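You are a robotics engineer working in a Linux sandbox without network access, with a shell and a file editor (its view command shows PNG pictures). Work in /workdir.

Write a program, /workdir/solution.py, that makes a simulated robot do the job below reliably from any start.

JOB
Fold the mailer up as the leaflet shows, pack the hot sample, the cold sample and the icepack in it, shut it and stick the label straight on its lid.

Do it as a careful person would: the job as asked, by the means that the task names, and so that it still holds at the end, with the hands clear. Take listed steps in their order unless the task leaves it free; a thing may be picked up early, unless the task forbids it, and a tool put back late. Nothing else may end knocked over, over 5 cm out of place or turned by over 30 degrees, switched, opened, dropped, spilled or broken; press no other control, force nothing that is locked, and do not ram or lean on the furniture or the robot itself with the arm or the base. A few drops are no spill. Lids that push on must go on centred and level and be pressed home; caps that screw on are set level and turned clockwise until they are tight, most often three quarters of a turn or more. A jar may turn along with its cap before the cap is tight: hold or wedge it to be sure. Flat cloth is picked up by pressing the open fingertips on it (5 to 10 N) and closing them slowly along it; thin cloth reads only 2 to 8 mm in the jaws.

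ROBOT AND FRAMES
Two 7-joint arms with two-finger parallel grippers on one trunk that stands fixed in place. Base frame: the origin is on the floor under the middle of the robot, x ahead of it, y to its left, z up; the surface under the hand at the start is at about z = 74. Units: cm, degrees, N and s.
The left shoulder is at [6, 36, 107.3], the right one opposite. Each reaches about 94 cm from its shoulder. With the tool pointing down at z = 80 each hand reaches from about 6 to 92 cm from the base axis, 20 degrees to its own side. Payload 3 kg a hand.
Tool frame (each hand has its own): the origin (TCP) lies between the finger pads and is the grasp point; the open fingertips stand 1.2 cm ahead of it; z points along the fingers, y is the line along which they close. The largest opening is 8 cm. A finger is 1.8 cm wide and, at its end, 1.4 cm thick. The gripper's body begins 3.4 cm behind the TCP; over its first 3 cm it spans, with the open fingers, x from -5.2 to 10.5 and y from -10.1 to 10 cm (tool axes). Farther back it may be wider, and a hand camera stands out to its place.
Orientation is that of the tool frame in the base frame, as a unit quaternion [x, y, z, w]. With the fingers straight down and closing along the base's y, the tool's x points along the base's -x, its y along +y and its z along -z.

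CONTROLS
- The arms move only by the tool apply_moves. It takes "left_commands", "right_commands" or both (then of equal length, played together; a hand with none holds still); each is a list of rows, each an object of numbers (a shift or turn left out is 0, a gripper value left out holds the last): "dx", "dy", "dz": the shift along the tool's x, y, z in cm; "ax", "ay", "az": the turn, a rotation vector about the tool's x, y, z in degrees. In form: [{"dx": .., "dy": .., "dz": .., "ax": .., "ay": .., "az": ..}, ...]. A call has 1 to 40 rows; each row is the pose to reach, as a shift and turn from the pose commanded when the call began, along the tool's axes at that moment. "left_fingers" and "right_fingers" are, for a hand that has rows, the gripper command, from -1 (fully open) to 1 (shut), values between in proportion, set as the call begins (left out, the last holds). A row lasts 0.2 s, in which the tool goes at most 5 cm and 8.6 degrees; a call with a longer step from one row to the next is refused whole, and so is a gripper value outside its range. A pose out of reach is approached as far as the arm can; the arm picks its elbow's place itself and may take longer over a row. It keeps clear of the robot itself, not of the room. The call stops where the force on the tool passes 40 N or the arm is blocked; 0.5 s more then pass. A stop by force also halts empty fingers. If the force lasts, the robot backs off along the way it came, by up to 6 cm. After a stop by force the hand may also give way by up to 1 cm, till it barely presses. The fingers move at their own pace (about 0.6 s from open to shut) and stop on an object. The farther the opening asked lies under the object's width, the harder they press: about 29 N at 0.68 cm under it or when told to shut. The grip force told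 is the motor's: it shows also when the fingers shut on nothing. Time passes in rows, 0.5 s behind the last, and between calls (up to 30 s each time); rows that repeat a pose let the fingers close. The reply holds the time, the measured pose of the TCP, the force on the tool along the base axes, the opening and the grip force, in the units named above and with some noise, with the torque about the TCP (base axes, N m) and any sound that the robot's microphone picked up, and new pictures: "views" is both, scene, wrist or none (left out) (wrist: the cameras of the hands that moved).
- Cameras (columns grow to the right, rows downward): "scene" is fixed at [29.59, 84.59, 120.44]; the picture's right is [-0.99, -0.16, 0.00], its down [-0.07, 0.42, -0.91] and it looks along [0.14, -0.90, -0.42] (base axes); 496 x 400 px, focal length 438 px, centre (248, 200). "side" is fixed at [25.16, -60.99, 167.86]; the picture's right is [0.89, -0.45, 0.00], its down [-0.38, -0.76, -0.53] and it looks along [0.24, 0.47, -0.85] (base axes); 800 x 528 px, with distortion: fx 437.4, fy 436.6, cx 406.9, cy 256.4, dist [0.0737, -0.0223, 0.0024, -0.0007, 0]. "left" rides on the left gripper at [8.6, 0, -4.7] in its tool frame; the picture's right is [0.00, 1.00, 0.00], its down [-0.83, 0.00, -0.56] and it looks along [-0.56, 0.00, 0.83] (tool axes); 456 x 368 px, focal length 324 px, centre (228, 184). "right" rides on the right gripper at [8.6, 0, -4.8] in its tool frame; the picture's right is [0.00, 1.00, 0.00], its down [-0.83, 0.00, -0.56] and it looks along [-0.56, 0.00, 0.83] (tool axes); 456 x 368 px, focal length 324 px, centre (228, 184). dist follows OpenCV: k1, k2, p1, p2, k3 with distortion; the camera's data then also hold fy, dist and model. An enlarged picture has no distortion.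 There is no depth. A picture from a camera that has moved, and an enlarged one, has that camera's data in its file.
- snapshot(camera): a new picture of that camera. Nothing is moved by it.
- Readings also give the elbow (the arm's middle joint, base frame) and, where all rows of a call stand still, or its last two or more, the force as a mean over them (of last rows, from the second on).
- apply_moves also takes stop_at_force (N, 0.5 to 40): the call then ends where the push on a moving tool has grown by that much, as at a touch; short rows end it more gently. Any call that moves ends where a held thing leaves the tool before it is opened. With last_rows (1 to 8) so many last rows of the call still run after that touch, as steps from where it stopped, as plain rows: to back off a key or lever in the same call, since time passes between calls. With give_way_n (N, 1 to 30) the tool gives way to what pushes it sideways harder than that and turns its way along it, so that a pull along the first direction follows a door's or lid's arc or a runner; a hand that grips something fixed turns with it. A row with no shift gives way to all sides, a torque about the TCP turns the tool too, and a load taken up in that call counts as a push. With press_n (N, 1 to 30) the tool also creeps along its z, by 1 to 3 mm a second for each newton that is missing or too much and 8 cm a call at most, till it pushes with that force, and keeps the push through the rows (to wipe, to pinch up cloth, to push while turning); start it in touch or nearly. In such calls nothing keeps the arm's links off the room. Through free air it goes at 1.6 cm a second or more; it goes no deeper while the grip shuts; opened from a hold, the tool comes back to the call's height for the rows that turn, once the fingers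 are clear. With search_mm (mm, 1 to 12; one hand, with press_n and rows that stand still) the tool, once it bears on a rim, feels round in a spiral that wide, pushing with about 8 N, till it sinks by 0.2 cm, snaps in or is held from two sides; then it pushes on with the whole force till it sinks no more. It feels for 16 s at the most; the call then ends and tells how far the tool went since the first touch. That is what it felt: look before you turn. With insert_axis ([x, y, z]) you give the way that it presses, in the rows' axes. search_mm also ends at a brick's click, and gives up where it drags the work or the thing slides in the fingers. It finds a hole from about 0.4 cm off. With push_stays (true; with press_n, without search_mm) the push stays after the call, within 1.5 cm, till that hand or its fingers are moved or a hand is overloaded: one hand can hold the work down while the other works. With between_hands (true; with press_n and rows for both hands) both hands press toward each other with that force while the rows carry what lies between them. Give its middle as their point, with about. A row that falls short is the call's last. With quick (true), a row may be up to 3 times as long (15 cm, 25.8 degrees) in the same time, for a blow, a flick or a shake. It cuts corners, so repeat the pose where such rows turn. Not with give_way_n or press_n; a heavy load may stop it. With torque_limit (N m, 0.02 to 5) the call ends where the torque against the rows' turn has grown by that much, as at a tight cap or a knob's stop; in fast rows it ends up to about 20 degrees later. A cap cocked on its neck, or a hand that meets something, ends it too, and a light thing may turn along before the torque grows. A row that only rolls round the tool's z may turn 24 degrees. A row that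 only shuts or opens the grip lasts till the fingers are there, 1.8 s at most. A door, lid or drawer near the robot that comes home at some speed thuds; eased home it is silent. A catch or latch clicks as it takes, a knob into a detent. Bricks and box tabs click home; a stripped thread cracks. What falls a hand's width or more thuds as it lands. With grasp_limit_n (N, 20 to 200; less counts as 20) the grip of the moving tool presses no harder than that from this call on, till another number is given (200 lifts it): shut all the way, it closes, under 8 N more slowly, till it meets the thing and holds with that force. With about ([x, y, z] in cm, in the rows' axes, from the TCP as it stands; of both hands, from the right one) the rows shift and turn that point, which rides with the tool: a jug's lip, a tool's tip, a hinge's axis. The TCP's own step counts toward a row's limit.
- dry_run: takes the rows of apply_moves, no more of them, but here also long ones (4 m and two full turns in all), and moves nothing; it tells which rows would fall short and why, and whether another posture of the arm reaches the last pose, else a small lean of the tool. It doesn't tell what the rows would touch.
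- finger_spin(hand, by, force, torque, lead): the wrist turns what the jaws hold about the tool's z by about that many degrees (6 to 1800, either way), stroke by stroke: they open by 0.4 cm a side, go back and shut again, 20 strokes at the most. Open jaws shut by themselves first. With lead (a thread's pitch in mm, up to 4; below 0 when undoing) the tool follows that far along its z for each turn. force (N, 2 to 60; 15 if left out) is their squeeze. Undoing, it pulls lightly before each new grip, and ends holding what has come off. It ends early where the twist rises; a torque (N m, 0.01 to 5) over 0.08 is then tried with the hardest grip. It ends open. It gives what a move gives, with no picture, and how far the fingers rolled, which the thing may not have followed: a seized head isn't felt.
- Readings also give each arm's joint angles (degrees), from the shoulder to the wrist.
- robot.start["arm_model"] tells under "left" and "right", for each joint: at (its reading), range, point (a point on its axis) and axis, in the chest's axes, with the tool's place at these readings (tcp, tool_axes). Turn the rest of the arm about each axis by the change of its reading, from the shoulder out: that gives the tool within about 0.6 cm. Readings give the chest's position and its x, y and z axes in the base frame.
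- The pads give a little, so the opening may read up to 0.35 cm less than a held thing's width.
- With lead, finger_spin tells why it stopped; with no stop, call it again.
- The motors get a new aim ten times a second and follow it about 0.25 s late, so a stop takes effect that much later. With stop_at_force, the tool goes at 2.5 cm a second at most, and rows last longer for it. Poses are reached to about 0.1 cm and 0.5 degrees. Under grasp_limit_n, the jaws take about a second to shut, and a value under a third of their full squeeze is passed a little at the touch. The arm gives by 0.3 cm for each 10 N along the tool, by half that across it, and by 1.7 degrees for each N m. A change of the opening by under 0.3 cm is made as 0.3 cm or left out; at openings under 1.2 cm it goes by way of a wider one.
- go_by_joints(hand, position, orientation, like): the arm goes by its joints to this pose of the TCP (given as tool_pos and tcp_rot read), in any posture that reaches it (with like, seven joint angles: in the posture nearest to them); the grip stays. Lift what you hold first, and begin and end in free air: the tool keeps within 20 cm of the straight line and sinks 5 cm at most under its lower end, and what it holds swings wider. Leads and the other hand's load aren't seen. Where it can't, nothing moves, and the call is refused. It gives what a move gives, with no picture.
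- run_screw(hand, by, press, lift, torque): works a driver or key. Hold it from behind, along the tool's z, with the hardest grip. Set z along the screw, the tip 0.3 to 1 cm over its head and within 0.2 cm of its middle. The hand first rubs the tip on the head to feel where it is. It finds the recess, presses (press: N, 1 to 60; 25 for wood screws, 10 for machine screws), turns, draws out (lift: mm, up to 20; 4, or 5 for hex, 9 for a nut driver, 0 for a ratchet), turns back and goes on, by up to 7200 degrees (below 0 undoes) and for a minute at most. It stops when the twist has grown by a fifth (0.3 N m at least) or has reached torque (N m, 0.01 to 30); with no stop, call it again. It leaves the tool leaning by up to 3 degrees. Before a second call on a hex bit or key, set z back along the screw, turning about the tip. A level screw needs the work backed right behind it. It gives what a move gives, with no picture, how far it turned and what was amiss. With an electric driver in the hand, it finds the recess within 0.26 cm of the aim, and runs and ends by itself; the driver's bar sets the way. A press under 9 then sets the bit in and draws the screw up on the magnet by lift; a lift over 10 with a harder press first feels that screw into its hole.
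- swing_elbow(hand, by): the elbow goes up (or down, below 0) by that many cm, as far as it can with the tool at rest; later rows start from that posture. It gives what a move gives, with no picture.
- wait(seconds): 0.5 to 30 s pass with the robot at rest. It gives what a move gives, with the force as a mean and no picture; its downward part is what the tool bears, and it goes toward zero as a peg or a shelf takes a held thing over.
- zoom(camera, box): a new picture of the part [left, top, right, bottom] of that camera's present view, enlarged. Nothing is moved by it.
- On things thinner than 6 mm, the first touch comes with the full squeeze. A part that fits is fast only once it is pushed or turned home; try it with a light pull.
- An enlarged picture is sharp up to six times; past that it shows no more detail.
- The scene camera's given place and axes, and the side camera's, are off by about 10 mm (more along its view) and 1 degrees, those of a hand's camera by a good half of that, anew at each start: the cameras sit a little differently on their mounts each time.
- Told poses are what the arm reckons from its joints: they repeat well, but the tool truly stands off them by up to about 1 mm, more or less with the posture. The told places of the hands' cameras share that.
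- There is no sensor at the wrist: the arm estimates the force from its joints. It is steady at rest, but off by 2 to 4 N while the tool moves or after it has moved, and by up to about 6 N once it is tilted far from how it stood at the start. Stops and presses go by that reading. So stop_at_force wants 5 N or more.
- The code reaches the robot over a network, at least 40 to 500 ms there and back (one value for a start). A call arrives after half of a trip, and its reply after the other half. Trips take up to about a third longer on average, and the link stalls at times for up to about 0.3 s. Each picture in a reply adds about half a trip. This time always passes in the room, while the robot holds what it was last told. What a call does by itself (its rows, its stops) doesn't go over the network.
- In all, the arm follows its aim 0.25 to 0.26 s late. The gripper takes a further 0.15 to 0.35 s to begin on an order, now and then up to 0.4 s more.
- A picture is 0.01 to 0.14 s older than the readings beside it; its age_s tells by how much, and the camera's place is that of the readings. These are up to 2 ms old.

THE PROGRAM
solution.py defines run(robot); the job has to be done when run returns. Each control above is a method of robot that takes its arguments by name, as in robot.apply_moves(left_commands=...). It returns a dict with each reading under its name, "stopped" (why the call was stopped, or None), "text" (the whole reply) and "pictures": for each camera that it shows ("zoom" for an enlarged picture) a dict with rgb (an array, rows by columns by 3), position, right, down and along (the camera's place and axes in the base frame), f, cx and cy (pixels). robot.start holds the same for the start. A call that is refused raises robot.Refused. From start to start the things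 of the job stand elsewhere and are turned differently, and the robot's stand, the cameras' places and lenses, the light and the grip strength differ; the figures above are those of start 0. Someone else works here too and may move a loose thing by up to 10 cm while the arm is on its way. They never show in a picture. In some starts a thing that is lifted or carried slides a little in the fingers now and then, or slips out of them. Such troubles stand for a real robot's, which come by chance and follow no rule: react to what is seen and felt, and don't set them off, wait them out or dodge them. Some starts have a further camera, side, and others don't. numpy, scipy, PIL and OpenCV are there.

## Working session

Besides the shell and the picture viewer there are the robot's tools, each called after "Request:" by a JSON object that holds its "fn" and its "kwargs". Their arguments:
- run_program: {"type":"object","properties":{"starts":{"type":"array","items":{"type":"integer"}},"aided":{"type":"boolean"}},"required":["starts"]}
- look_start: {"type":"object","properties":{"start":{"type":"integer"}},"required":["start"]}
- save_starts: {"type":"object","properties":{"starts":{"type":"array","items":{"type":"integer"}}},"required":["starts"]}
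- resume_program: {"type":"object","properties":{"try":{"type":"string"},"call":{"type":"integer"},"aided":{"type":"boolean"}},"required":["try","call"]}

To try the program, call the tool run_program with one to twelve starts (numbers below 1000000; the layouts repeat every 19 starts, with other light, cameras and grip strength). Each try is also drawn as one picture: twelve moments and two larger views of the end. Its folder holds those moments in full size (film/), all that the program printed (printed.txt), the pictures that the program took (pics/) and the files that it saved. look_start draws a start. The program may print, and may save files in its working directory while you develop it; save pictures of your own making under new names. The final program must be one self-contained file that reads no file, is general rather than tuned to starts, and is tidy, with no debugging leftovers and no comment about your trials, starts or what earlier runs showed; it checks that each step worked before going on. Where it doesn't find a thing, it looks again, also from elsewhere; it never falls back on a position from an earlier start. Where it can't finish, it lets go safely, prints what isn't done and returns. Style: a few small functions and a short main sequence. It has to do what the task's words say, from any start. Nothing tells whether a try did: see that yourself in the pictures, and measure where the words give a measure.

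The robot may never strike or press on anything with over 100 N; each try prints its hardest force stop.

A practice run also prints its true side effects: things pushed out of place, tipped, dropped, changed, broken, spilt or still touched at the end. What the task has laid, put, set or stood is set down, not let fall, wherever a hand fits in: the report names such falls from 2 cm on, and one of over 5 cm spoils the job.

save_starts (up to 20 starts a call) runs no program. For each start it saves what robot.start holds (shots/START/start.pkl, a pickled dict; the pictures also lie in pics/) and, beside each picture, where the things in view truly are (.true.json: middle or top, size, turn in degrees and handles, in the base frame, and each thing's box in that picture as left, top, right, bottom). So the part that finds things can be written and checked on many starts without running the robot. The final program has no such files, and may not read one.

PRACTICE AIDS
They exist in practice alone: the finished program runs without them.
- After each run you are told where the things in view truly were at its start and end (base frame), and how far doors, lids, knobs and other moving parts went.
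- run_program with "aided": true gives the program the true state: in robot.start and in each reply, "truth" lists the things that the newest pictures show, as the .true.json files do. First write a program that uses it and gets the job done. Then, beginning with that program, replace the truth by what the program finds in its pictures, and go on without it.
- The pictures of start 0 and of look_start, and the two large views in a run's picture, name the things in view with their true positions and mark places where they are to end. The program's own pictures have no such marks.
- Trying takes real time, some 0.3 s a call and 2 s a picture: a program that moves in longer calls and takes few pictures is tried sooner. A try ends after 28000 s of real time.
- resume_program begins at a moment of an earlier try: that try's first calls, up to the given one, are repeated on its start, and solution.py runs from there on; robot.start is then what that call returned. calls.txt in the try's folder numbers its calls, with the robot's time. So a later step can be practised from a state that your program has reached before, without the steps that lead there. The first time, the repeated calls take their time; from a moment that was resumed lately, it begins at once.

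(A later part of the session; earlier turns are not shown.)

```bash
cd /workdir; cat dev/src/p4.py
```

```text
# -------------------------------------------------------------------------------------------------- finding the things

BOX_EDGE = along(rectangle(-5.78, 6.04, -10.44, 10.44))
BOX_FRONT = tuple(part[BOX_EDGE[0][:, 0] < 4] for part in BOX_EDGE)


def slanted_views(arms, blank):
    arms.both(lambda side: [viewing(side, blank.at(6, 0, 0) + 5 * side * Y, 44, 85, 32)], OPEN)
    return arms.look(LEFT, RIGHT)


def survey(job):
    """Find the flat blank, true up the hand cameras on its outline and map the table."""
    arms, x = job.arms, (47, 54, 42, 50)[job.attempt]
    arms.mount = {side: np.zeros(6) for side in HAND}
    arms.both(lambda side: [viewing(side, (x, 20 * side, TABLE), 56, 0, 10)], OPEN)
    views = arms.look(LEFT, RIGHT)
    blank, quality = find(views, MAILER, lying(x, 0), 35)
    if quality < 0.6:
        raise Missed("the flat mailer was not found")
    views += slanted_views(arms, blank)
    job.box, seen = fit_edge(views, blank, along(BLANK), CARD, (20, 10, 4, 3), list(arms.mount.values()))
    if seen < 0.4:
        raise Missed("the mailer's outline does not fit the pictures")
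    job.room = Room(views, job.box)


def locate_blank(job):
    views = slanted_views(job.arms, job.box)
    job.box, seen = fit_edge(views, find(views, MAILER, job.box, 20)[0], along(BLANK), CARD, (10, 4, 3))
    if seen < 0.4:
        raise Missed("the flat mailer was not found")


def confirm_blank(job):
    """With the hands about to touch it, see that the blank still lies where it was."""
    points, normals = along(BLANK)
    wrong = 0
    for view in job.arms.look(LEFT, RIGHT):
        for colour, offset in ((card, 0.7), (wood, -0.7)):
            spots = job.box.spread(points + offset * normals) + CREASE * UP
            sight = view.camera().origin - spots
            wrong += (votes([view], colour, spots[sight[:, 2] > 0.35 * np.linalg.norm(sight, axis=1)]) > 0).sum()
    if wrong > 12:
        raise Missed("the mailer has been moved")


def watching(box, side, yaw=85):
    """A pose from which a hand keeps the upright box in sight and is out of the other's way."""
    return viewing(side, box.at(0, 0, 3), 45, yaw, 46)


def locate_box(job, *sides):
    """Update the upright box's place from the watching hands' pictures."""
    for yaw in (75, 100, 85):
        box, seen = fit_edge(job.arms.look(*sides), job.box, BOX_FRONT, LID_TOP, (60, 60, 20, 6, 3))
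        if seen > 0.4:
            job.box = box
            return
        job.arms.move({side: [watching(job.box, side, yaw)] for side in sides})
    raise Trouble("the box was not seen")


def search(arms, side, thing, spots, least):
    """Look for a thing from above one spot after another."""
    for x, y in spots:
        arms.go(side, viewing(side, (x, y, thing.top), 36, 0, 5), grip=OPEN)
        place, quality = find(arms.look(side), thing, lying(x, y), 24)
        if quality > least:
            return place
    raise Trouble(f"the {thing.name} was not found")


# ------------------------------------------------------------------------------------------------ front and back wall

def shove(job, goal):
    """Slide the blank with a shut gripper standing in each notch between back ear and wing."""
    arms, box = job.arms, job.box
    route, yaw = job.room.route((box.x, box.y, box.heading), (goal.x + 1.5, goal.y, 0))

    def peg(place, side, height=0.08):
        return touching(place.at(NOTCH[0], NOTCH[1] * side, height), goal.tool(side, yaw[side]))

    arms.both(lambda side: [peg(box, side, 14)], SHUT)
    arms.both(lambda side: [peg(box, side, 1.0)])
    confirm_blank(job)
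    with suppress(Trouble):
        arms.both(lambda side: [peg(box, side, 0.4), peg(box, side, 0.2), peg(box, side)], step=0.15)
        arms.both(lambda side: [peg(place, side) for place in route + [goal.shifted(-0.6), goal]], step=0.5)
    arms.both(lambda side: [arms.aim[side].moved(14 * UP)])
    job.box = goal


def square_up(job):
    """Bring the blank square to the table's edge, with the front wall jutting out over it."""
    goal = job.room.station(SHOVING_PLAN, [job.room.edge + 9.2], 32)
    if job.attempt:
        job.arms.regroup(LEFT, Frame(job.box.at(0, 20, 25), job.box.tool(LEFT, 85)), CAMERA_OUT)
        locate_blank(job)
    for _ in range(TRIES):
        shift, turn = goal.way_to(job.box)
        if -2 < shift[0] < 1.3 and abs(shift[1]) < 2 and abs(turn[2]) < 4:
            return
        shove(job, goal)
        locate_blank(job)
    raise Trouble("the blank would not slide into place")


def on_tuck(box, height, u=26.5, v=-7):
    return touching(box.at(u, v, height), box.tool(RIGHT, 90, 23), (FINGER_X, 0, TIP))


def pinch_front_wall(job):
    """The right hand holds the tuck flap down; the left lifts the front wall by its edge and pinches it."""
    arms, box = job.arms, job.box

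    def under_edge(u, height, lean):
        return touching(box.at(u, 7, height), box.tool(LEFT, 90, 0, lean), (0, -OPEN / 2, -0.4))

    arms.move({RIGHT: [on_tuck(box, 12), on_tuck(box, 0.9)],
               LEFT: [Frame(box.at(-8, 7, 12), box.tool(LEFT, 90)), under_edge(-13.3, 3, 17)]}, {RIGHT: SHUT, LEFT: OPEN})
    confirm_blank(job)
    arms.go(RIGHT, on_tuck(box, -0.2), on_tuck(box, -0.2), step=0.2)
    arms.go(LEFT, under_edge(-12.7, 0, 17), step=1)
    arms.go(LEFT, under_edge(-12.1, 0, 17), under_edge(-11.9, 0.6, 22), under_edge(-11.7, 1.6, 31),
            under_edge(-11.4, 3.4, 44), step=0.3, turn=3)
    arms.pinch(LEFT, failure=Missed)


def on_front_wall(box, crease, floor, fold):
    """The left hand's pinch, with the floor raised by an angle about its back crease, and the front wall folded."""
    u, w = np.array(crease) + 2 * FRONT * ray(180 - floor) + 3.65 * ray(180 - floor - fold)
    return Frame(box.at(u, 7, w), box.tool(LEFT, 90, 0, 90 - floor - fold))


def raise_walls(job):
    """Swing the floor over onto the lid to crease the back wall, and set it down with the front wall upright."""
    square_up(job)
    pinch_front_wall(job)
    arms, box = job.arms, job.box

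    def swung(angle):
        lift = np.interp(angle, [0, 15, 100, 130], [0, 3, 3, 0])
        crease = (FRONT + WALL + np.interp(angle, [120, 150], [0, -2.5]), CREASE) + WALL * ray(180 - lift)
        return on_front_wall(box, crease, angle + lift, np.interp(angle, [0, 30, 60, 100, 140], [36, 30, 20, 8, 0]))

    def lowered(angle):
        return on_front_wall(box, (FRONT, 0.24), angle, np.interp(angle, [0, 30, 80], [90, 50, 14]))

    arms.go(LEFT, *map(swung, range(15, 111, 5)), slip=Trouble)
    arms.go(RIGHT, on_tuck(box, 2), on_tuck(box, 9, v=-12), on_tuck(box, 16, 20, -28))
    arms.go(LEFT, *map(swung, (115, 120, 125, 128, 131, 134, 136, 138, 140, 141, 142, 143, 144, 144)), slip=Trouble)
    arms.go(LEFT, *map(swung, range(139, 79, -5)), *map(lowered, range(80, -1, -5)), slip=Trouble)


# -------------------------------------------------------------------------------------------------------------- ears

EARS_PLAN = {LEFT: np.array([(-6, -23.6), (-6, 23.6), (6, 23.6), (10, 15), (10, -15), (6, -23.6)]),
             RIGHT: np.array([(-9, -25), (-6, 23.6), (6, 23.6), (10, 15), (20, -24), (11, -30)])}


def holding(box, side, fold=90.0, press=0.0):
    """The pinch on the front wall by which a hand holds the box, pressing it down by so much."""
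    pose = Frame(box.at(-FRONT, 6.6 * side, 5.0), box.tool(side, 90, 30))
    return pose.turned(box.v, fold - 90, box.at(-FRONT, 0, CREASE)).moved(-press * UP)


def make_room(job, side):
    """Move the box in the left hand's first pinch to where one side's ears can be folded, and press it down there."""
    def pinch(box, height):
        return on_front_wall(box, (FRONT, 0.24 + height), 0, 90)

    goal = job.room.station(EARS_PLAN[side], [x for x in (42, 40, 44, 38, 46, 48) if x > job.room.edge + 6.5], 38, job.box)
    job.arms.go(LEFT, pinch(job.box, 0.7), pinch(goal, 0.7), pinch(goal, 0.1), step=1.5, turn=3, slip=Trouble)
    job.arms.go(LEFT, pinch(goal, -0.25), step=0.2)
    job.box = goal


def hand_over(arms, box, side, fold=90.0):
    """Pinch the front wall with this hand, then let go with the other."""
    pose = holding(box, side, fold)
    arms.go(side, pose.shifted(w=-4.2), grip=2.5)
    arms.go(side, pose.shifted(w=-1.5), step=2)
    arms.go(side, pose, step=0.3)
    arms.pinch(side)
    arms.go(-side, *[arms.aim[-side]] * 4, arms.aim[-side].shifted(w=-4.2), grip=2.5)


def park(arms, box, side):
    pose = arms.aim[side]
    arms.go(side, pose.moved(max(0, TABLE + 11 - pose.origin[2]) * UP), Frame(box.at(3, 25 * side, 18), pose.axes))


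def fold_back_ear(arms, box, side):
    """Sweep the ear of the leaning back wall inwards with one finger."""
    up_wall, off_wall = ray(64), ray(154)

    def sweep(angle, gap=0.0):
        (cos, sin), early = ray(angle), np.interp(angle, [25, 80], [1, 0])
        u = FRONT + 4.1 * sin * off_wall[0] + 2.8 * up_wall[0] + gap
        axes = rotation(box.v, 15 * early) @ box.tool(side, max(90 - angle, 0)) @ rotation(Y, -27 * early)
        return touching(box.at(u, side * (9.98 + 4.1 * cos), 2.6 + 0.5 * early), axes, (0, FINGER_Y * side, TIP))

    start = sweep(0, 1.3)
    arms.regroup(side, Frame(box.at(7, 24 * side, 18), box.tool(side, 90)), CAMERA_OUT)
    arms.go(side, start.shifted(w=-5).moved(3 * side * box.v + 3 * UP), start.shifted(w=-4), grip=3)
    arms.go(side, start, *map(sweep, np.arange(7.5, 136, 7.5)), step=1.5)
    arms.go(side, *map(sweep, (120, 105, 90, 80)), sweep(80).moved(6 * UP))


def fold_front_ear(arms, box, side):
    """Sweep the front wall's ear inwards with the shut fingers."""
    def sweep(angle, gap=0.0, up=0.0):
        cos, sin = ray(angle)
        off = FINGER_X * abs(cos) + 1.7 * abs(sin) + CARD / 2 + gap
        spot = box.at(-FRONT + 3.7 * sin - off * cos, side * (9.98 + 3.7 * cos + off * sin), 2.6 + up)
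        return touching(spot, box.tool(side))

    arms.go(side, sweep(0, 1.2, 6), sweep(0, 1.2), *map(sweep, range(10, 151, 10)), grip=SHUT)
    arms.go(side, *map(sweep, (120, 100, 80, 60)), sweep(60, up=7))
    park(arms, box, side)


def fold_right_ears(job):
    make_room(job, RIGHT)
    fold_back_ear(job.arms, job.box, RIGHT)
    fold_front_ear(job.arms, job.box, RIGHT)


def fold_left_ears(job):
    make_room(job, LEFT)
    arms, box = job.arms, job.box
    arms.regroup(RIGHT, Frame(box.at(-2, -20, 18), box.tool(RIGHT, 90)), CAMERA_OUT)
    hand_over(arms, box, RIGHT)
    park(arms, box, LEFT)
    arms.go(RIGHT, holding(box, RIGHT, 90, 0.35), step=0.2)
    fold_back_ear(arms, box, LEFT)
    fold_front_ear(arms, box, LEFT)


# -------------------------------------------------------------------------------------------------------- side walls

ROLLING_PLAN = np.array([(4, -24), (4, 23.6), (10, 23), (15, 19.6), (30, 8), (34, -21), (20, -24)])
PACKING_PLAN = np.array([(-14, -22), (-10, 19), (8, 19), (16, 14), (16, -22)])


def tipped(box, angle=87.0):
    """The box tipped about its floor's back crease, so that it lies on its back wall."""
    return box.turned(box.v, angle, box.at(FRONT, 0, CREASE))


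def tipping(upright, on_back, angles):
    return [tipped(upright.towards(on_back, np.interp(angle, [10, 70], [0, 1])), angle) for angle in angles]


def lay_on_back(job):
    """Lay the box on its back wall, so that the side flaps stand free of the table."""
    arms, room = job.arms, job.room
    goal = room.station(ROLLING_PLAN, [x for x in (35, 33, 31.6) if x < room.edge + 9.5], 31, job.box)
    arms.regroup(LEFT, Frame(job.box.at(-3, 25, 22), job.box.tool(LEFT)), PLAIN)
    boxes = tipping(job.box, goal.shifted(2), np.linspace(5, 87, 17))
    arms.go(RIGHT, *[holding(box, RIGHT, 91, 0.12) for box in boxes], step=2, slip=Trouble)
    arms.go(RIGHT, holding(boxes[-1], RIGHT, 92, 0.2), holding(tipped(goal), RIGHT, 92, 0.2), step=0.5, slip=Trouble)
    job.box = goal


def leaning(box, side, out, back):
    return rotation(box.u, -side * out) @ box.tool(side, 0, 0, back)


def against_flap(box, side, outer, top, inner, along_wall, u, back, out=0.0, gap=0.0):
    """One of the open fingers against the inner wall, with the side flap's three creases bent by these angles."""
    normal, axes = ray(outer + top + inner - 90), leaning(box, side, out, back)
    v, w = (6.32 * ray(outer) + 0.69 * ray(outer + top) + along_wall * ray(outer + top + inner)
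            + (CARD / 2 + gap) * normal + (FLANK, CREASE))
    facing = np.clip(4 * (side * normal[0] * box.v + normal[1] * box.w) @ axes, -1, 1)
    spot = -FINGER_X * facing[0], -side * (3.8 + FINGER_Y / 2) - FINGER_Y / 2 * facing[1], TIP
    return touching(box.at(u, side * v, w), axes, spot)


def astride_wall(box, side, shift, height, width, back, out):
    """The fingers astride the side wall, the outer one's pad on the wall's outside."""
    corner = FINGER_X * abs(ray(back)[1])
    spot = box.at(-0.5, side * (FLANK + shift + corner * abs(ray(out)[1])), height + corner * ray(out)[0] * (width > 2))
    return touching(spot, leaning(box, side, out, back), (0, side * width / 2, TIP))


def swing_flap_over(arms, box, side):
    """Fold the outer wall up against the ears and bend the inner wall over its top."""
    def bend(share):
        return against_flap(box, side, 90, 8 + 44 * share, 8, 3 + 1.5 * share, -3.8 + 2.8 * share, 70 - 40 * share, 52 * share)

    hold, box = box, box.shifted(w=0.15)
    start = against_flap(box, side, 0, 0, 0, 3, -3.8, 82, gap=2)
    arms.go(-side, holding(hold, -side, 84, 0.25), step=0.15, turn=2)
    arms.go(side, start.moved(12 * UP + 3 * side * box.v), start.moved(8 * UP), start, grip=7.6)
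    arms.go(side, *[against_flap(box, side, a, min(a, 8), min(a, 8), 3, -3.8, 82) for a in range(0, 56, 5)], step=1)
    rising = [against_flap(box, side, a, 8, 8, 3, -3.8, np.interp(a, [55, 90], [82, 70])) for a in range(60, 91, 5)]
    arms.move({side: rising, -side: [holding(hold, -side, 85, 0.45)]}, step=1)
    arms.go(side, *map(bend, np.linspace(0, 1, 9)[1:]), step=1.2)


def squeeze_flap_in(arms, box, side):
    """Close the fingers on the side wall bit by bit, which rolls the inner wall down into the box."""
    box = box.shifted(w=0.15)
    arms.go(side, astride_wall(box, side, -0.1, 2.9, 7.6, 30, 52), astride_wall(box, side, -0.1, 2.9, 7.6, 26, 40), rows=2)
    for shift, height, width, back, out in ((-0.1, 2.9, 6.6, 22, 33), (-0.1, 2.8, 5.7, 17, 24), (-0.1, 2.7, 4.7, 11, 14),
                                            (0.1, 2.5, 3.7, 5, 6), (0.1, 2.35, 2.8, 0, 4), (0.1, 2.3, 2.0, 0, 4)):
        arms.go(side, astride_wall(box, side, shift, height, width, back, out), grip=width, rows=2)


def lock_flap(arms, box, side):
    """Work the inner wall flat against the outer one, and rock it until its two tabs click into the floor."""
    def wall(back, out):
        return astride_wall(box, side, 0.14 + 0.012 * min(out, 0), 2.6, 1.0, back, out)

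    clicks = arms.clicks
    arms.move({side: [astride_wall(box, side, 0.14, 2.5, 1.3, 0, 4)], -side: [holding(box, -side, 86, 0.6)]},
              {side: SHUT}, rows=5)
< truncated lines 320-350 >
..., PLAIN)
    roll_side(arms, box, RIGHT)


def stand_up(job):
    arms, goal = job.arms, job.room.station(PACKING_PLAN, [46], 42)
    arms.go(RIGHT, arms.aim[RIGHT].moved(10 * UP - 8 * job.box.v))
    arms.regroup(RIGHT, Frame(goal.at(2, -25, 28), goal.tool(RIGHT, 90)), CAMERA_OUT)
    boxes = tipping(goal, job.box, np.linspace(87, 0, 18))
    arms.go(LEFT, *[holding(box, LEFT, 89) for box in boxes], step=2, slip=Trouble)
    job.box = goal


# ----------------------------------------------------------------------------------------------------------- packing

def put_in(job, slot):
    """Lower what the left hand holds into the box, leaning the hand so that it clears the walls, and let go."""
    arms, box = job.arms, job.box

    def over(u, v, height):
        return touching(box.at(u, v, height), box.tool(LEFT, 0, -2 * slot, 6))

    arms.go(LEFT, over(-1.5, 15, 9.5), over(0, slot, 9.5), over(0, slot, 4), slip=Missed)
    arms.go(LEFT, over(0, slot, 2.0 + 0.11 * abs(slot)), step=0.5, slip=Missed)
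    arms.go(LEFT, *[arms.aim[LEFT]] * 4, over(0, slot, 8.5), over(-1.5, 15, 8.5), over(-2, 26, 12),
            grip=arms.opening(LEFT) + 0.7)


def pack(job, thing, slot):
    arms, box = job.arms, job.box
    arms.go(RIGHT, watching(box, RIGHT), grip=OPEN)
    item = search(arms, LEFT, thing, [(50, 33), (62, 42), (42, 42), (48, 14)], 0.5)

    def grasp(height):
        axes, away = lying(0, 0).tool(LEFT, (20 - item.heading) % 180 - 20), (item.origin - SHOULDER[LEFT])[:2]
        lean = max(0, 2.6 * (29.5 + 0.35 * height - np.linalg.norm(away))) * (axes[:2, 1] @ away) / np.linalg.norm(away)
        return touching(item.origin + (height - 0.9) * UP, axes @ rotation(X, lean))

    arms.go(LEFT, grasp(7), grip=6.2)
    item, quality = find(arms.look(LEFT), thing, item, 3, 20)
    if quality < 0.5:
        raise Missed(f"the {thing.name} has been moved")
    arms.go(LEFT, grasp(2.5))
    arms.go(LEFT, grasp(0), step=0.8)
    arms.grip(SHUT, LEFT)
    if abs(arms.opening(LEFT) - thing.width) > 0.5:
        raise Missed(f"the fingers did not get hold of the {thing.name}")
    beside = touching(box.at(-3, max(27, box.local(item.origin)[1] - 6), 9.5), box.tool(LEFT))
    arms.go(LEFT, grasp(5), beside, slip=Missed)
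    locate_box(job, RIGHT)
    put_in(job, slot)


# --------------------------------------------------------------------------------------------------------------- lid

def lidded(box, angle):
    """The box's frame carried along with the lid, which is shut at angle 0 and upright at 90."""
    return box.turned(box.v, angle - 90, box.at(FRONT, 0, WALL + CREASE))


def crease_tuck(job):
    """The left hand holds the box; the right pinches the tuck flap and bends it while it leans the lid back."""
    arms, box = job.arms, job.box

    def flap(lid_angle, bend, out=4.3):
        lid = lidded(box, lid_angle)
        crease = lid.at(FRONT, -7, WALL + CREASE + LID)
        return Frame(crease + out * lid.w, lid.tool(RIGHT, 90, -3)).turned(box.v, -bend, crease)

    arms.move({LEFT: [holding(box, LEFT, 90, 0.3)], RIGHT: [flap(90, 0, 10).moved(-8 * box.v)]})
    arms.go(RIGHT, flap(90, 0, 10), flap(90, 0), grip=6)
    arms.pinch(RIGHT)
    arms.go(RIGHT, *[flap(min(90 + bend * 0.5625, 135), bend) for bend in [*range(8, 121, 8), 120]])
    arms.go(RIGHT, *[flap(135 - 10 * share, 120 - 50 * share) for share in np.linspace(0, 1, 7)[1:]])
    arms.go(RIGHT, flap(125, 70), flap(125, 70), flap(120, 65, 10), grip=5)
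    arms.go(RIGHT, Frame(box.at(4, -16, 29), box.tool(RIGHT, 90, -10)))
    arms.regroup(RIGHT, watching(box, RIGHT), CAMERA_OUT)
    arms.go(LEFT, *[arms.aim[LEFT]] * 3, arms.aim[LEFT].shifted(w=-5), Frame(box.at(-5, 22, 16), box.tool(LEFT, 30)), grip=3)


def on_wing(lid, side, bend, out):
    crease = lid.at(FRONT, 9.2 * side, 13.0)
    return Frame(crease + out * side * lid.v, lid.tool(side, -90, 55)).turned(side * lid.w, bend, crease)


def astride_lid(lid, side, out, forward):
    """The fingertips' middle so far outside a wing's crease and so far in front of the lid."""
    return touching(lid.at(FRONT - forward, side * (9.2 + out), 13.9), lid.tool(side, -90, 65), (FINGER_X, 0, TIP))


def behind_wing(lid, side, bend, gap=0.0):
    """The front finger against the outside of a wing that is bent by this angle."""
    (cos, sin), late = ray(bend), np.interp(bend, [80, 100], [0, 0.7])
    out, forward = (5.4 - late) * cos + CREASE * sin + gap, (5.4 - late) * sin - CREASE * cos - 3.15 + late
    return astride_lid(lid, side, out, forward)


def squeezing(lid, side, width, depth=3.3):
    return astride_lid(lid, side, -depth, width / 2 - CARD / 2)


def crease_wings(job):
    """Bend both wings forward by a pinch, then push them on until the fingers can squeeze them onto the lid."""
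    arms = job.arms
    arms.regroup(LEFT, watching(job.box, LEFT), CAMERA_OUT)
    locate_box(job, LEFT, RIGHT)
    lid = lidded(job.box, 110)
    for side in HAND:
        arms.regroup(side, on_wing(lid, side, 0, 13), SIDEWAYS)
    arms.both(lambda side: [on_wing(lid, side, 0, 4)], 5, step=3)
    arms.pinch(LEFT, RIGHT)
    arms.both(lambda side: [on_wing(lid, side, bend, 4) for bend in np.linspace(0, 62, 10)[1:]])
    arms.both(lambda side: [on_wing(lid, side, 62, 4)] * 2 + [on_wing(lid, side, bend, 8) for bend in np.linspace(62, 10, 8)]
              + [behind_wing(lid, side, 31, 1.5)], 4.9)
    arms.both(lambda side: [behind_wing(lid, side, bend) for bend in (31, *range(40, 121, 10))], step=1)
    for width, depth, grip in ((3.2, 3.0, 3.2), (2.0, 3.3, 2.0), (1.4, 3.3, 1.2), (0.8, 3.3, SHUT)):
        arms.both(lambda side: [squeezing(lid, side, width, depth)] * 3, grip)
    if not all(0.45 < arms.opening(side) < 1.0 for side in HAND):
        raise Trouble("the wings are not folded onto the lid")


def bring_lid_forward(arms, box):
    """Bend the lid's own crease so far that the lid stays a little forward of upright, and let the wings spring out."""
    angles = [*np.linspace(110, 58, 8)[1:], 58, 58, *np.linspace(58, 83, 4)[1:]]
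    arms.both(lambda side: [squeezing(lidded(box, angle), side, 0.8) for angle in angles])
    arms.both(lambda side: [squeezing(lidded(box, 83), side, 3.6, depth) for depth in (3.1, 3.1, 2, 1, 0, -1.5, -3)], 3.6)


def on_lid(angle, distance=7.0):
    return (FRONT, WALL + CREASE) + distance * ray(180 - angle) + CARD / 2 * ray(90 - angle)


def on_flap(angle, bend):
    return (FRONT, WALL + CREASE) + LID * ray(180 - angle) + 3 * ray(180 - angle + bend) + CARD / 2 * ray(90 - angle + bend)


def span(bend):
    return np.linalg.norm(on_lid(0) - on_flap(0, bend))


def tuck_in(arms, box):
    """With one finger on the lid and one on the tuck flap, bend the flap under, lead it inside and press the lid home."""
    def finger(side, spot, lean, width, out=0.0):
        axes = box.tool(side, -90, 65, lean)
        return touching(box.at(spot[0], side * (6.6 + out), spot[1]), axes, (-FINGER_X, -side * width / 2, TIP))

    def front(side, angle, bend, up=0.0, out=0.0):
        return finger(side, on_flap(angle, bend) + (0, up), -25, -span(66), out)

    def across(side, angle, bend):
        du, dw = on_lid(angle) - on_flap(angle, bend)
        return finger(side, on_lid(angle), np.degrees(np.arctan2(dw, du)), span(bend))

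    arms.both(lambda side: [front(side, 83, 60, 2, 6), front(side, 83, 60, 2)], span(66))
    arms.both(lambda side: [front(side, 78, 60), front(side, 70, 63), front(side, 62, 66), across(side, 55, 66)], step=1)
    for angle, bend in ((54, 80), (53, 95), (52, 108), (51, 120)):
        arms.both(lambda side: [across(side, angle, bend)] * 2, span(bend))
    arms.both(lambda side: [across(side, angle, 120) for angle in (45, 40, 35, 30, 26, 22)])
    arms.both(lambda side: [finger(side, on_lid(19), 16, 5.5)] * 3, 5.5)
    arms.both(lambda side: [finger(side, on_lid(17), 10, 7)] * 3, 7)
    arms.both(lambda side: [finger(side, on_lid(angle), 5, 7) for angle in (12, 8, 4, 2, 0, -2, -2)])
    arms.both(lambda side: [finger(side, on_lid(20), 5, 7), finger(side, on_lid(40), 0, 7, 10),
                            Frame(box.at(0, 24 * side, 22), box.tool(side, -60, 30))])


def check_shut(job, side):
    """Seen from one side, no card may show over the far side of the lid."""
    clear = [job.box.at(u, -9.2 * side, LID_TOP + 2) for u in range(-5, 5)]
    if (votes(job.arms.look(side), card, np.array(clear)) > 0).sum() > 2:
        raise Trouble("the lid is not down in the box")


def shut_lid(job):
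    bring_lid_forward(job.arms, job.box)
    tuck_in(job.arms, job.box)
    job.arms.regroup(RIGHT, Frame(job.box.at(0, -30, 28), job.box.tool(RIGHT)), PLAIN)
    job.arms.regroup(LEFT, watching(job.box, LEFT), CAMERA_OUT)
    locate_box(job, LEFT)
    check_shut(job, LEFT)


# ------------------------------------------------------------------------------------------------------------- label

def at_label(label, side, u, height, lean, spot):
    """A spot of the right hand at this place, the hand leaning back and its camera on the given side of the label."""
    return touching(label.at(u, 0, height), label.tool(side, 90, 0, lean) @ rotation(Y, 11), spot)


def lower_pad(label, side, u, height, width, lean):
    """The nearer finger, with the spot of its pad that meets the label's end."""
    return at_label(label, side, u, height, lean, (0, -side * width / 2, TIP - 1.5))


def label_end(label, side, free, angle, width=0.0, lean=42.0):
    """That pad at the label's near end, when so much of the label stands up from where it sticks by this angle."""
    cos, sin = ray(angle)
    return lower_pad(label, side, -5 + free - free * cos, free * sin, width, lean)


def peel_label(job):
    """Lift the label's overhanging end with one finger, pinch it and peel the label off the feeder."""
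    arms = job.arms
    label = search(arms, RIGHT, LABEL, [(53, -41), (62, -46), (46, -32)], 0.7)
    label = lying(label.x, label.y, (label.heading + 90) % 180 - 90, LABEL.top)
    # The wrist reaches this lean only with the camera on that side of the label's line on which the shoulder is.
    side = job.camera_side = LEFT if label.local(SHOULDER[RIGHT])[1] > 1 else RIGHT
    above, under = Frame(label.at(-3, 0, 10), label.tool(side, 60, -20, 15)), label_end(label, side, 3.3, -10, 4.4)
    arms.go(RIGHT, above, under.shifted(w=-5).moved(4 * UP), under.shifted(w=-4), grip=4.4)
    seen, quality = find(arms.look(RIGHT), LABEL, label, 2, 10)
    if quality < 0.5 or label.apart(seen)[0] > 1:
        arms.go(RIGHT, under.shifted(w=-5).moved(4 * UP), above)
        raise Missed("the label has been moved")
    arms.go(RIGHT, under, step=1.5)
    arms.go(RIGHT, *[label_end(label, side, 3.3, angle, 4.4) for angle in (0, 10, 20)], step=0.3)
    for angle, width in ((30, 2.8), (40, 1.3), (48, SHUT)):
        arms.go(RIGHT, label_end(label, side, 3.3, angle, width), grip=width, rows=4)
    arms.go(RIGHT, label_end(label, side, 11, 48), step=0.5)
    arms.go(RIGHT, label_end(label, side, 16, 48), step=1)
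    left_behind = [label.at(u, v, 0) for u in range(-2, 3) for v in (-2.6, 2.6)]
    stayed = (votes(arms.look(RIGHT), white, np.array(left_behind)) > 0).sum() > 4
    arms.go(RIGHT, above.moved(6 * label.u + 8 * UP))
    if stayed:
        raise Missed("the label did not come off the feeder")


def label_place(box):
    return box.shifted(0, -2, LID_TOP)


def stick_label(job):
    """Lay the label on from its far end, pin it with the upper finger and open the lower one off its glue."""
    arms, side = job.arms, job.camera_side
    yaws = (0, 100, 200) if side == LEFT else (0, 50)
    arms.go(RIGHT, *[Frame(job.box.at(5, -14, 24), job.box.tool(RIGHT, yaw)) for yaw in yaws])
    locate_box(job, LEFT)
    label = label_place(job.box)

    def pinning(height, width, lean):
        return at_label(label, side, 0, height + 0.15, lean, (0, side * width / 2, TIP))

    laying = [label_end(label, side, *way, lean=45) for way in ((10, 52), (10, 45), (10, 35), (7.6, 34), (4.5, 37))]
    opening = ((-4.05, 2.7, 2, 40), (-4.15, 2.6, 4.2, 30), (-4.25, 2.3, 4.2, 15), (-4.35, 2.0, 4.2, -3))
    arms.go(RIGHT, Frame(label.at(0, 0, 17), label.tool(RIGHT, 170 + 80 * side, -15, 20)), laying[0].moved(6 * UP),
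            laying[0].moved(UP))
    arms.go(RIGHT, *laying, step=0.4)
    arms.go(RIGHT, *[lower_pad(label, side, *way) for way in opening], grip=4.2)
    arms.go(RIGHT, pinning(0.3, 4.2, -5), pinning(-0.35, 4.2, -6), pinning(-0.35, 4.2, -6), step=0.35)
    for width, lean in ((5.5, -5), (6.8, -4), (OPEN, -3)):
        arms.go(RIGHT, pinning(-0.35, width, lean), grip=width, rows=2)
    arms.go(RIGHT, pinning(4, OPEN, -3), pinning(9, OPEN, -3))


def press_label(job):
    """Press the label on along its length, take the hands away and see that it is straight."""
    arms, label = job.arms, label_place(job.box)

    def dab(u, height):
        return touching(label.at(u, 0, height), label.tool(RIGHT, 90))

    arms.regroup(RIGHT, dab(3.3, 9), CAMERA_OUT)
    for u in (3.3, 0, -3.3):
        arms.go(RIGHT, dab(u, 2.5), dab(u, 0.7), grip=SHUT, rows=2)
        arms.go(RIGHT, dab(u, -0.25), dab(u, -0.25), dab(u, 0.7), step=0.25)
    arms.go(RIGHT, dab(-3.3, 10), watching(job.box, RIGHT), grip=OPEN)
    locate_box(job, LEFT, RIGHT)
    seen, quality = find(arms.look(LEFT, RIGHT), LABEL, label_place(job.box), 5, 30, TABLE + LID_TOP)
    if quality < 0.7 or label_place(job.box).apart(seen)[1] > 5:
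        raise Trouble("the label does not lie straight on the lid")
    check_shut(job, LEFT)


# --------------------------------------------------------------------------------------------------------------- job

STEPS = [
    ("find the mailer", survey),
    ("fold up the front and back walls", raise_walls),
    ("fold in the right ears", fold_right_ears),
    ("fold in the left ears", fold_left_ears),
    ("roll in the left side", roll_left_side),
    ("roll in the right side", roll_right_side),
    ("stand the box up", stand_up),
    ("crease the tuck flap", crease_tuck),
    ("pack the hot sample", lambda job: pack(job, HOT, -5.1)),
    ("pack the cold sample", lambda job: pack(job, COLD, 0)),
    ("pack the icepack", lambda job: pack(job, ICEPACK, 5.1)),
    ("crease the wings", crease_wings),
    ("shut the lid", shut_lid),
    ("peel off the label", peel_label),
    ("stick the label on", stick_label),
    ("press the label on", press_label),
]


def do(job, step):
    """Carry out a step, beginning it again after a miss."""
    for job.attempt in range(TRIES):
        try:
            return step(job)
        except Missed:
            if job.attempt == TRIES - 1:
                raise
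            job.arms.withdraw()


def run(robot):
    job = Job(robot)
    for done, (name, step) in enumerate(STEPS):
        try:
            do(job, step)
        except (Trouble, robot.Refused) as trouble:
            print(f"Could not {name}: {trouble}. Not done: {', '.join(name for name, _ in STEPS[done:])}.")
            return job.arms.withdraw()
```

```bash
cd /workdir; sed -n 312,356p dev/src/p4.py; cat dev/harness.py; cat dev/mk2.sh; cat /tmp/f.sh
```

```text
def lock_flap(arms, box, side):
    """Work the inner wall flat against the outer one, and rock it until its two tabs click into the floor."""
    def wall(back, out):
        return astride_wall(box, side, 0.14 + 0.012 * min(out, 0), 2.6, 1.0, back, out)

    clicks = arms.clicks
    arms.move({side: [astride_wall(box, side, 0.14, 2.5, 1.3, 0, 4)], -side: [holding(box, -side, 86, 0.6)]},
              {side: SHUT}, rows=5)
    for _ in range(TRIES):
        for _ in range(3):
            arms.go(side, wall(6, 4), wall(-2, 4), wall(0, 4), rows=2)
            if arms.opening(side) < 1.0:
                break
        for out in (-5, -10, -14):
            arms.go(side, wall(0, out), rows=3)
        if arms.clicks >= clicks + 2:
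            arms.go(side, astride_wall(box, side, 0.14, 2.5, 1.0, 0, -8), grip=3, rows=3)
            return arms.go(side, astride_wall(box, side, 0.14, 8.2, 1.0, 22, 0), rows=3)
    raise Trouble("the side wall's tabs did not click home")


def roll_side(arms, box, side):
    swing_flap_over(arms, box, side)
    squeeze_flap_in(arms, box, side)
    lock_flap(arms, box, side)


def roll_left_side(job):
    lay_on_back(job)
    roll_side(job.arms, tipped(job.box), LEFT)


def roll_right_side(job):
    arms, box = job.arms, tipped(job.box)
    arms.go(LEFT, holding(box, LEFT, 88).shifted(w=-6).moved(3 * box.v), grip=2.5)
    arms.go(RIGHT, holding(box, RIGHT, 89, 0.25))
    hand_over(arms, box, LEFT, 88)
    arms.go(RIGHT, arms.aim[RIGHT].moved(8 * UP - 6 * box.v))
    arms.regroup(RIGHT, Frame(job.box.at(8, -25, 24), job.box.tool(RIGHT)), PLAIN)
    roll_side(arms, box, RIGHT)


def stand_up(job):
    arms, goal = job.arms, job.room.station(PACKING_PLAN, [46], 42)
    arms.go(RIGHT, arms.aim[RIGHT].moved(10 * UP - 8 * job.box.v))


# ======================= development harness =======================
import pickle, glob, sys, os, traceback
np.set_printoptions(precision=2, suppress=True, linewidth=200)
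LOG = []; TRUTH = {}; SAVED = []
SH = {'front wall': 'F', 'back wall': 'B', 'lid': 'lid', 'tuck flap': 'tuck'}
def short(n):
    n = n[7:]
    if n in SH: return SH[n]
    w = n.split()
    return w[0][0].upper() + {'front ear': 'fe', 'back ear': 'be', 'outer wall': 'ow', 'wall top': 'wt', 'inner wall': 'iw', 'lid wing': 'wing'}[' '.join(w[1:])]
def say(*a):
    with open('log.txt', 'a') as f: print(*a, file=f)
def caller():
    f = sys._getframe(2); names = []
    while f:
        n = f.f_code.co_name
        if n not in ('send', 'move', 'go', 'both', 'grip', 'do', 'run', 'wrapped', 'call', 'step', '<lambda>', '<listcomp>', 'look') and f.f_globals is globals(): names.append(f'{n}:{f.f_lineno}')
        f = f.f_back
    return ' '.join(names[:2])
def folds(things, hide=()):
    return ' '.join(f"{short(n)}={t['now']:.0f}" for n, t in sorted(things.items()) if 'now' in t and n.startswith('mailer ') and abs(t['now']) > 1.5 and short(n) not in hide)
def boxerr(job):
    t = TRUTH.get('mailer')
    if not t or job.box is None: return ''
    b = tipped(job.box) if t['tilt'] > 45 else job.box
    return f"box{(np.array(t['centre']) - b.origin).round(1)} {(t['yaw'] + 90 - job.box.heading + 180) % 360 - 180:.1f} tilt{t['tilt']}"
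class Spy:
    def __init__(s, robot):
        s.robot, s.n, s.job = robot, 0, None; s.start, s.Refused = robot.start, robot.Refused
    def __getattr__(s, name):
        def call(**k):
            who = caller()
            if name == 'apply_moves' and who.split(':')[0] in WATCH: k['views'] = 'wrist'
            try: r = getattr(s.robot, name)(**k); s.n += 1
            except s.Refused as e: say('REFUSED', who, e); raise
            T = {t['name']: t for t in r.get('truth') or []}; TRUTH.update(T)
            if name != 'snapshot':
                odd = [l[:260] for l in r['text'].split('\n') if l and not l.startswith(('time_s', 'left_', 'right_', 'chest', 'stops so', 'left joints', 'right joints', 'head pan', 'hardest press')) and 'png' not in l and 'hardest press' not in l and 'head pan' not in l]
                hands = [h for h in HAND.values() if h + '_commands' in k or k.get('hand') == h]
                say(f"  {s.n} t={r['time_s']} {who}", *[f"{h[0].upper()}{'*' * (h in hands)} F{np.round(r[h + '_wrist_force']).astype(int).tolist()} o{r[h + '_opening']}/{r[h + '_gripper_force']:.0f}" + (f" q{np.round(r[h + '_joint angles']).astype(int).tolist()} e{r[h + '_elbow'][1]:.0f}" if h in hands else '') for h in HAND.values()], folds(T), boxerr(s.job) if 'mailer' in T else '', '!!' + str(odd) if odd else '')
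            return r
        return call
WATCH = ('pinch', 'lock_flap', 'swing_flap_over', 'fold_back_ear', 'fold_front_ear', 'tuck_in', 'crease_tuck', 'bring_lid_forward')
def spy_on(name, report):
    f = globals()[name]
    def wrapped(*a, **k):
        r = f(*a, **k); report(r, *a, **k); return r
    globals()[name] = wrapped
def off(f, t, add=0, per=360):
    return f"err{np.array([f.x - t['centre'][0], f.y - t['centre'][1], (f.heading - t['yaw'] - add + per / 2) % per - per / 2]).round(2)}" if t else ''
spy_on('fit_edge', lambda r, *a, **k: say('   fit', np.array([r[0].x, r[0].y, r[0].heading]), round(r[1], 2), off(r[0], TRUTH.get('mailer'), 90)))
spy_on('find', lambda r, v, th, *a, **k: say('   find', th.name, np.array([r[0].x, r[0].y, r[0].heading]), round(float(r[1]), 2), off(r[0], TRUTH.get(th.name), 90 * (th in (MAILER, LABEL)), 180)))
def pack_state(job, k, t):
    a = job.arms
    return dict(k=k, t=t, pos={s: a.pose(s).origin for s in HAND}, aim={s: (f.origin, f.axes) for s, f in a.aim.items()}, mount=a.mount, gain=a.gain, cs=job.camera_side, box=(job.box.origin, job.box.axes), edge=job.room.edge)
def overview(job):
    T = {}
    for c in ('scene', 'side'):
        if c in CAMS: T.update({t['name']: t for t in job.arms.robot.snapshot(camera=c).get('truth') or []})
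    return T
def run(robot):
    global CAMS
    spy = Spy(robot); job = spy.job = Job(spy); first = 0; CAMS = ['scene']
    try: robot.snapshot(camera='side'); CAMS.append('side'); spy.n += 1
    except robot.Refused: pass
    if robot.start['time_s'] > 0:
        for f in sorted(glob.glob('/workdir/runs/*/steps.pkl')):
            free, states = pickle.load(open(f, 'rb'))
            for S in states:
                if abs(S['t'] - robot.start['time_s']) < 3 and all(np.linalg.norm(S['pos'][s] - job.arms.pose(s).origin) < 0.1 for s in HAND):
                    first, src = S['k'], f; job.box = Frame(*S['box']); job.arms.aim = {s: Frame(*v) for s, v in S['aim'].items()}; job.arms.mount = S['mount']; job.arms.gain = S['gain']; job.camera_side = S['cs']
                    job.room = Room.__new__(Room); job.room.free, job.room.edge = free, S['edge']
        say('resumed', first, src)
    for k, (name, step) in list(enumerate(STEPS))[first:LAST]:
        def wrapped(job):
            try: return step(job)
            except Missed as e: say('MISSED', name, e); print('missed', name, e); raise
        failed = None
        try: do(job, wrapped)
        except Exception as e:
            failed = e; say('FAILED', name, repr(e), '' if isinstance(e, Trouble) else traceback.format_exc()); print('FAILED', name, repr(e)[:150])
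        n = spy.n
        if job.room and not failed:
            SAVED.append(pack_state(job, k + 1, job.arms.reading['time_s'])); pickle.dump((np.float32(job.room.free), SAVED), open('steps.pkl', 'wb'))
        T = overview(job)
        say(f"STEP {k} {name} call={n} t={job.arms.reading['time_s']}", boxerr(job) if 'mailer' in T else '', folds(T),
            *[f"{n[:3]}{job.box.local(np.array(T[n]['centre'])).round(1)}/{T[n]['yaw'] - job.box.heading:.0f}/{T[n]['tilt']}" for n in ('hot sample', 'cold sample', 'icepack', 'label') if n in T and job.box and np.linalg.norm(job.box.local(np.array(T[n]['centre']))) < 15],
            (job.room.edge, round(job.box.x, 1), round(job.box.y, 1)) if job.room else '')
        if failed: return job.arms.withdraw()
LAST = 99
#!/bin/bash
# mk2.sh [h] [extra...]: build solution.py, with the harness if the first argument is h
cd /workdir; cat dev/src/p1.py dev/src/p2.py dev/src/p3.py dev/src/p4.py > dev/sol.py
if [ "$1" = h ]; then shift; cat dev/sol.py dev/harness.py "$@" > solution.py; else cp dev/sol.py solution.py; fi
python3 -m py_compile solution.py
f() { sed -n "/STEP $3 /,/STEP $4 /p" runs/$1_start$2/log.txt | cut -c1-420 | sed -E 's/ q\[[^]]*\] e-?[0-9]+//g; s/ t=[0-9.]+//; s/np.float64//g; s/\(the readings are.*//; s/ (B=(89|9[01])|F=(89|90)|[LR][bf]e=(89|90)|[LR]iw=9[0-9]|[LR]ow=90|[LR]wt=8[0-9])//g; s/^ *([0-9]+) ([a-z_]+:[0-9]+) [a-z_]+:[0-9]+/\1 \2/'; }
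```

```bash
cd /workdir; cat dev/src/p2.py
```

```text
# ------------------------------------------------------------------------------------------------------------ vision

def excess(rgb, more, less):
    return (rgb[..., more] - rgb[..., less]) / (rgb.sum(-1) + 30)


def wood(rgb):
    return excess(rgb, 0, 2) > 0.06


def balance(rgb):
    """Gains that take out a camera's colour cast, from a picture that mostly shows the wooden table."""
    tint = np.median(rgb[wood(rgb)], 0)
    return np.float32((1.21, 1.025, 0.765)) * tint.mean() / tint


def card(rgb):
    return excess(rgb, 2, 0) > 0.12


def red(rgb):
    return excess(rgb, 0, 1) > 0.12


def blue(rgb):
    return excess(rgb, 2, 1) > np.where(rgb[..., 2] > 110, 0.07, 0.15)


def teal(rgb):
    return (excess(rgb, 1, 0) > 0.09) & (excess(rgb, 2, 1) < 0.05)


def white(rgb):
    return (abs(excess(rgb, 2, 0)) < 0.06) & (rgb.min(-1) > 120)


class Thing:
    """What is known of a thing beforehand: coloured patches on its top, the height of that top, and its width."""

    def __init__(self, name, colour, patches, top, width=None):
        self.name, self.colour, self.patches, self.top, self.width = name, colour, patches, top, width


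BLANK = mirrored([(-12.2, 1.05), (-12.2, 9.98), (-12, 9.98), (-11.8, 13), (-10.38, 15.5), (-6.03, 15.42),
                  (-6.03, 16.62), (-5.65, 16.62), (-5.33, 23.48), (5.33, 23.48), (5.65, 16.62), (6.03, 16.62),
                  (6.03, 15.42), (10.38, 15.5), (11.8, 13), (12, 9.98), (12.35, 9.2), (12.97, 10.98), (14.12, 12.36),
                  (15.58, 13.54), (17.3, 14.6), (21.12, 14.6), (23.02, 9.2), (23.75, 9.2), (23.75, 8.75),
                  (27.63, 8.75), (28.76, 8.1), (29.35, 6.96)])
BAND_AND_CAP = [rectangle(-3.35, 1.65, 0.25, 1.6), rectangle(2.4, 4.0, -0.8, 0.8)]
MAILER = Thing("mailer", card, [BLANK], TABLE + CARD)
HOT = Thing("hot sample", red, BAND_AND_CAP, TABLE + 2.05, 4.0)
COLD = Thing("cold sample", blue, BAND_AND_CAP, TABLE + 2.05, 4.0)
ICEPACK = Thing("icepack", teal, [rectangle(-4.1, 4.1, -2.2, 2.2)], TABLE + 1.6, 4.4)
LABEL = Thing("label", white, [rectangle(-5, 5, -3, 3)], TABLE + 7.5)


class View:
    """A hand camera's picture, with the correction (shift and turn) of that camera's mount."""

    def __init__(self, picture, gain, mount):
        self.picture, self.mount = picture, mount
        self.rgb = gain * gaussian_filter(np.asarray(picture["rgb"], np.float32), (0.7, 0.7, 0))

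    def camera(self):
        told = Frame(self.picture["position"], np.column_stack([self.picture[k] for k in ("right", "down", "along")]))
        return Frame(told.at(*self.mount[:3]), told.axes @ rotation(self.mount[3:], 1))

    def project(self, points):
        seen = self.camera().local(points)
        centre = np.array([self.picture["cx"], self.picture["cy"]]) - 0.5
        return centre + self.picture["f"] * seen[..., :2] / np.maximum(seen[..., 2:], 0.01)

    def read(self, pixels):
        """The colours at these pixels; not a number outside the picture."""
        where = [pixels[..., 1], pixels[..., 0]]
        return np.stack([map_coordinates(self.rgb[..., c], where, order=1, cval=np.nan) for c in range(3)], -1)


def votes(views, colour, points):
    """For each point, from 1 where all views that show it see this colour there, to -1 where none does."""
    seen = np.array([view.read(view.project(points)) for view in views])
    shown = np.isfinite(seen[..., 0]).sum(0)
    return ((2 * colour(seen).sum(0) - shown) / np.maximum(shown, 1)).astype(np.float32)


def grid(xs, ys, z):
    return np.stack(np.broadcast_arrays(xs[:, None], ys[None, :], z), -1)


def stencil(patch, heading, cell, radius):
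    """Weights that add up to 1/2 on the patch and to -1/2 on a rim around it."""
    corners = radius + lying(0, 0, heading).spread(patch)[:, 1::-1] / cell
    inside = cv2.fillPoly(np.zeros((2 * radius + 1,) * 2, np.uint8), [np.int32(16 * corners)], 1, shift=4)
    rim = cv2.dilate(inside, np.ones((3, 3), np.uint8), iterations=radius // 10) - inside
    return (inside / inside.sum() - rim / rim.sum()).astype(np.float32) / 2


def find(views, thing, near, reach, turn=180.0, top=None):
    """Where a thing's patches fit the pictures best, and how well (1 is perfect)."""
    size = 1.2 * np.linalg.norm(np.vstack(thing.patches), axis=1).max()
    top = top or thing.top
    for radius, notch in ((30, 5), (100, 1)):
        cell = size / radius
        span = cell * np.arange(-(int(reach / cell) + radius), int(reach / cell) + radius + 1)
        seen, fits = votes(views, thing.colour, grid(near.x + span, near.y + span, top)), []
        seen = cv2.morphologyEx(seen, cv2.MORPH_CLOSE, np.ones((3, 3)), iterations=round(0.2 / cell))
        for heading in near.heading + notch * np.arange(-(turn // notch), turn // notch + 1):
            match = np.prod([cv2.matchTemplate(seen, stencil(patch, heading, cell, radius), cv2.TM_CCORR).clip(0)
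                             for patch in thing.patches], 0) ** (1 / len(thing.patches))
            i, j = np.unravel_index(match.argmax(), match.shape)
            fits.append((match[i, j], near.x + span[i + radius], near.y + span[j + radius], heading))
        quality, *place = max(fits)
        near, reach, turn = lying(*place, top), 3 * cell, notch
    return near, quality


def along(outline, gap=0.6):
    """Points along the edges of a closed outline that runs clockwise, and its outward normals there."""
    points, normals = [], []
    for a, b in zip(outline, np.roll(outline, -1, 0)):
        length = np.linalg.norm(b - a)
        for share in np.linspace(0.4 / length, 1 - 0.4 / length, int(length / gap) if length > 1.2 else 0):
            points.append(a + share * (b - a))
            normals.append((a[1] - b[1], b[0] - a[0]) / length)
    return np.array(points), np.array(normals)


def card_edges(view, points, normals, reach):
    """Where card gives way to wood near these points: which were found, their pixels, the normals in the picture."""
    pixels = view.project(points)
    tangent = view.project(points + 0.1 * np.cross(normals, UP)) - pixels
    across = tangent[:, ::-1] * (1, -1) / np.linalg.norm(tangent, axis=1)[:, None]
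    across *= np.sign((across * (view.project(points + 0.1 * normals) - pixels)).sum(1))[:, None]
    steps = np.arange(-reach - 3, reach + 3.01, 0.5)
    line = view.read(pixels[:, None] + steps[:, None] * across[:, None])
    tint = line[..., 2] - line[..., 0]
    drop = np.nan_to_num(tint[:, 4:-8] - tint[:, 8:-4]) * card(line[:, :-12]) * wood(line[:, 12:])
    best = drop.argmax(1).clip(1, drop.shape[1] - 2)
    before, peak, after = (drop[np.arange(len(best)), best + k] for k in (-1, 0, 1))
    found = (peak > 20) & (peak >= before) & (peak >= after)
    shift = steps[best + 6] + 0.25 * (before - after) / np.minimum(before - 2 * peak + after, -1e-6)
    return found, pixels + shift[:, None] * across, across


def silhouette(view, box, edge, height):
    """Points and normals of an edge as the camera sees it: the top of walls that face away, else their foot."""
    points, normals = box.spread(edge[0]), box.spread(edge[1]) - box.origin
    facing = ((view.camera().origin - points) * normals).sum(1) > 0
    return points + np.where(facing, CREASE, height)[:, None] * UP, normals


def fit_edge(views, box, edge, height, reaches, mounts=()):
    """Fit the mailer's place, and any given camera mounts, to its edge; also tells the least share that a view saw."""
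    def placed(x):
        for i, mount in enumerate(mounts):
            mount[:] = x[3 + 6 * i:9 + 6 * i]
        return [silhouette(view, lying(*x[:3]), edge, height) for view in views]

    def misfit(x):
        gaps = [((view.project(points) - pixels) * across).sum(1)[found]
                for view, (points, _), (found, pixels, across) in zip(views, placed(x), seen)]
        return np.concatenate(gaps + [1.2 * x[3:], 0.05 * (x[:3] - start[:3])])

    x = start = np.concatenate([(box.x, box.y, box.heading), *mounts])
    for reach in reaches:
        seen = [card_edges(view, *shape, reach) for view, shape in zip(views, placed(x))]
        x = least_squares(misfit, x, loss="cauchy", f_scale=0.15 * reach).x
    shown = [np.isfinite(view.read(view.project(points))[:, 0]).sum() for view, (points, _) in zip(views, placed(x))]
    return lying(*x[:3]), min(found.sum() / max(count, 10) for (found, _, _), count in zip(seen, shown))
```

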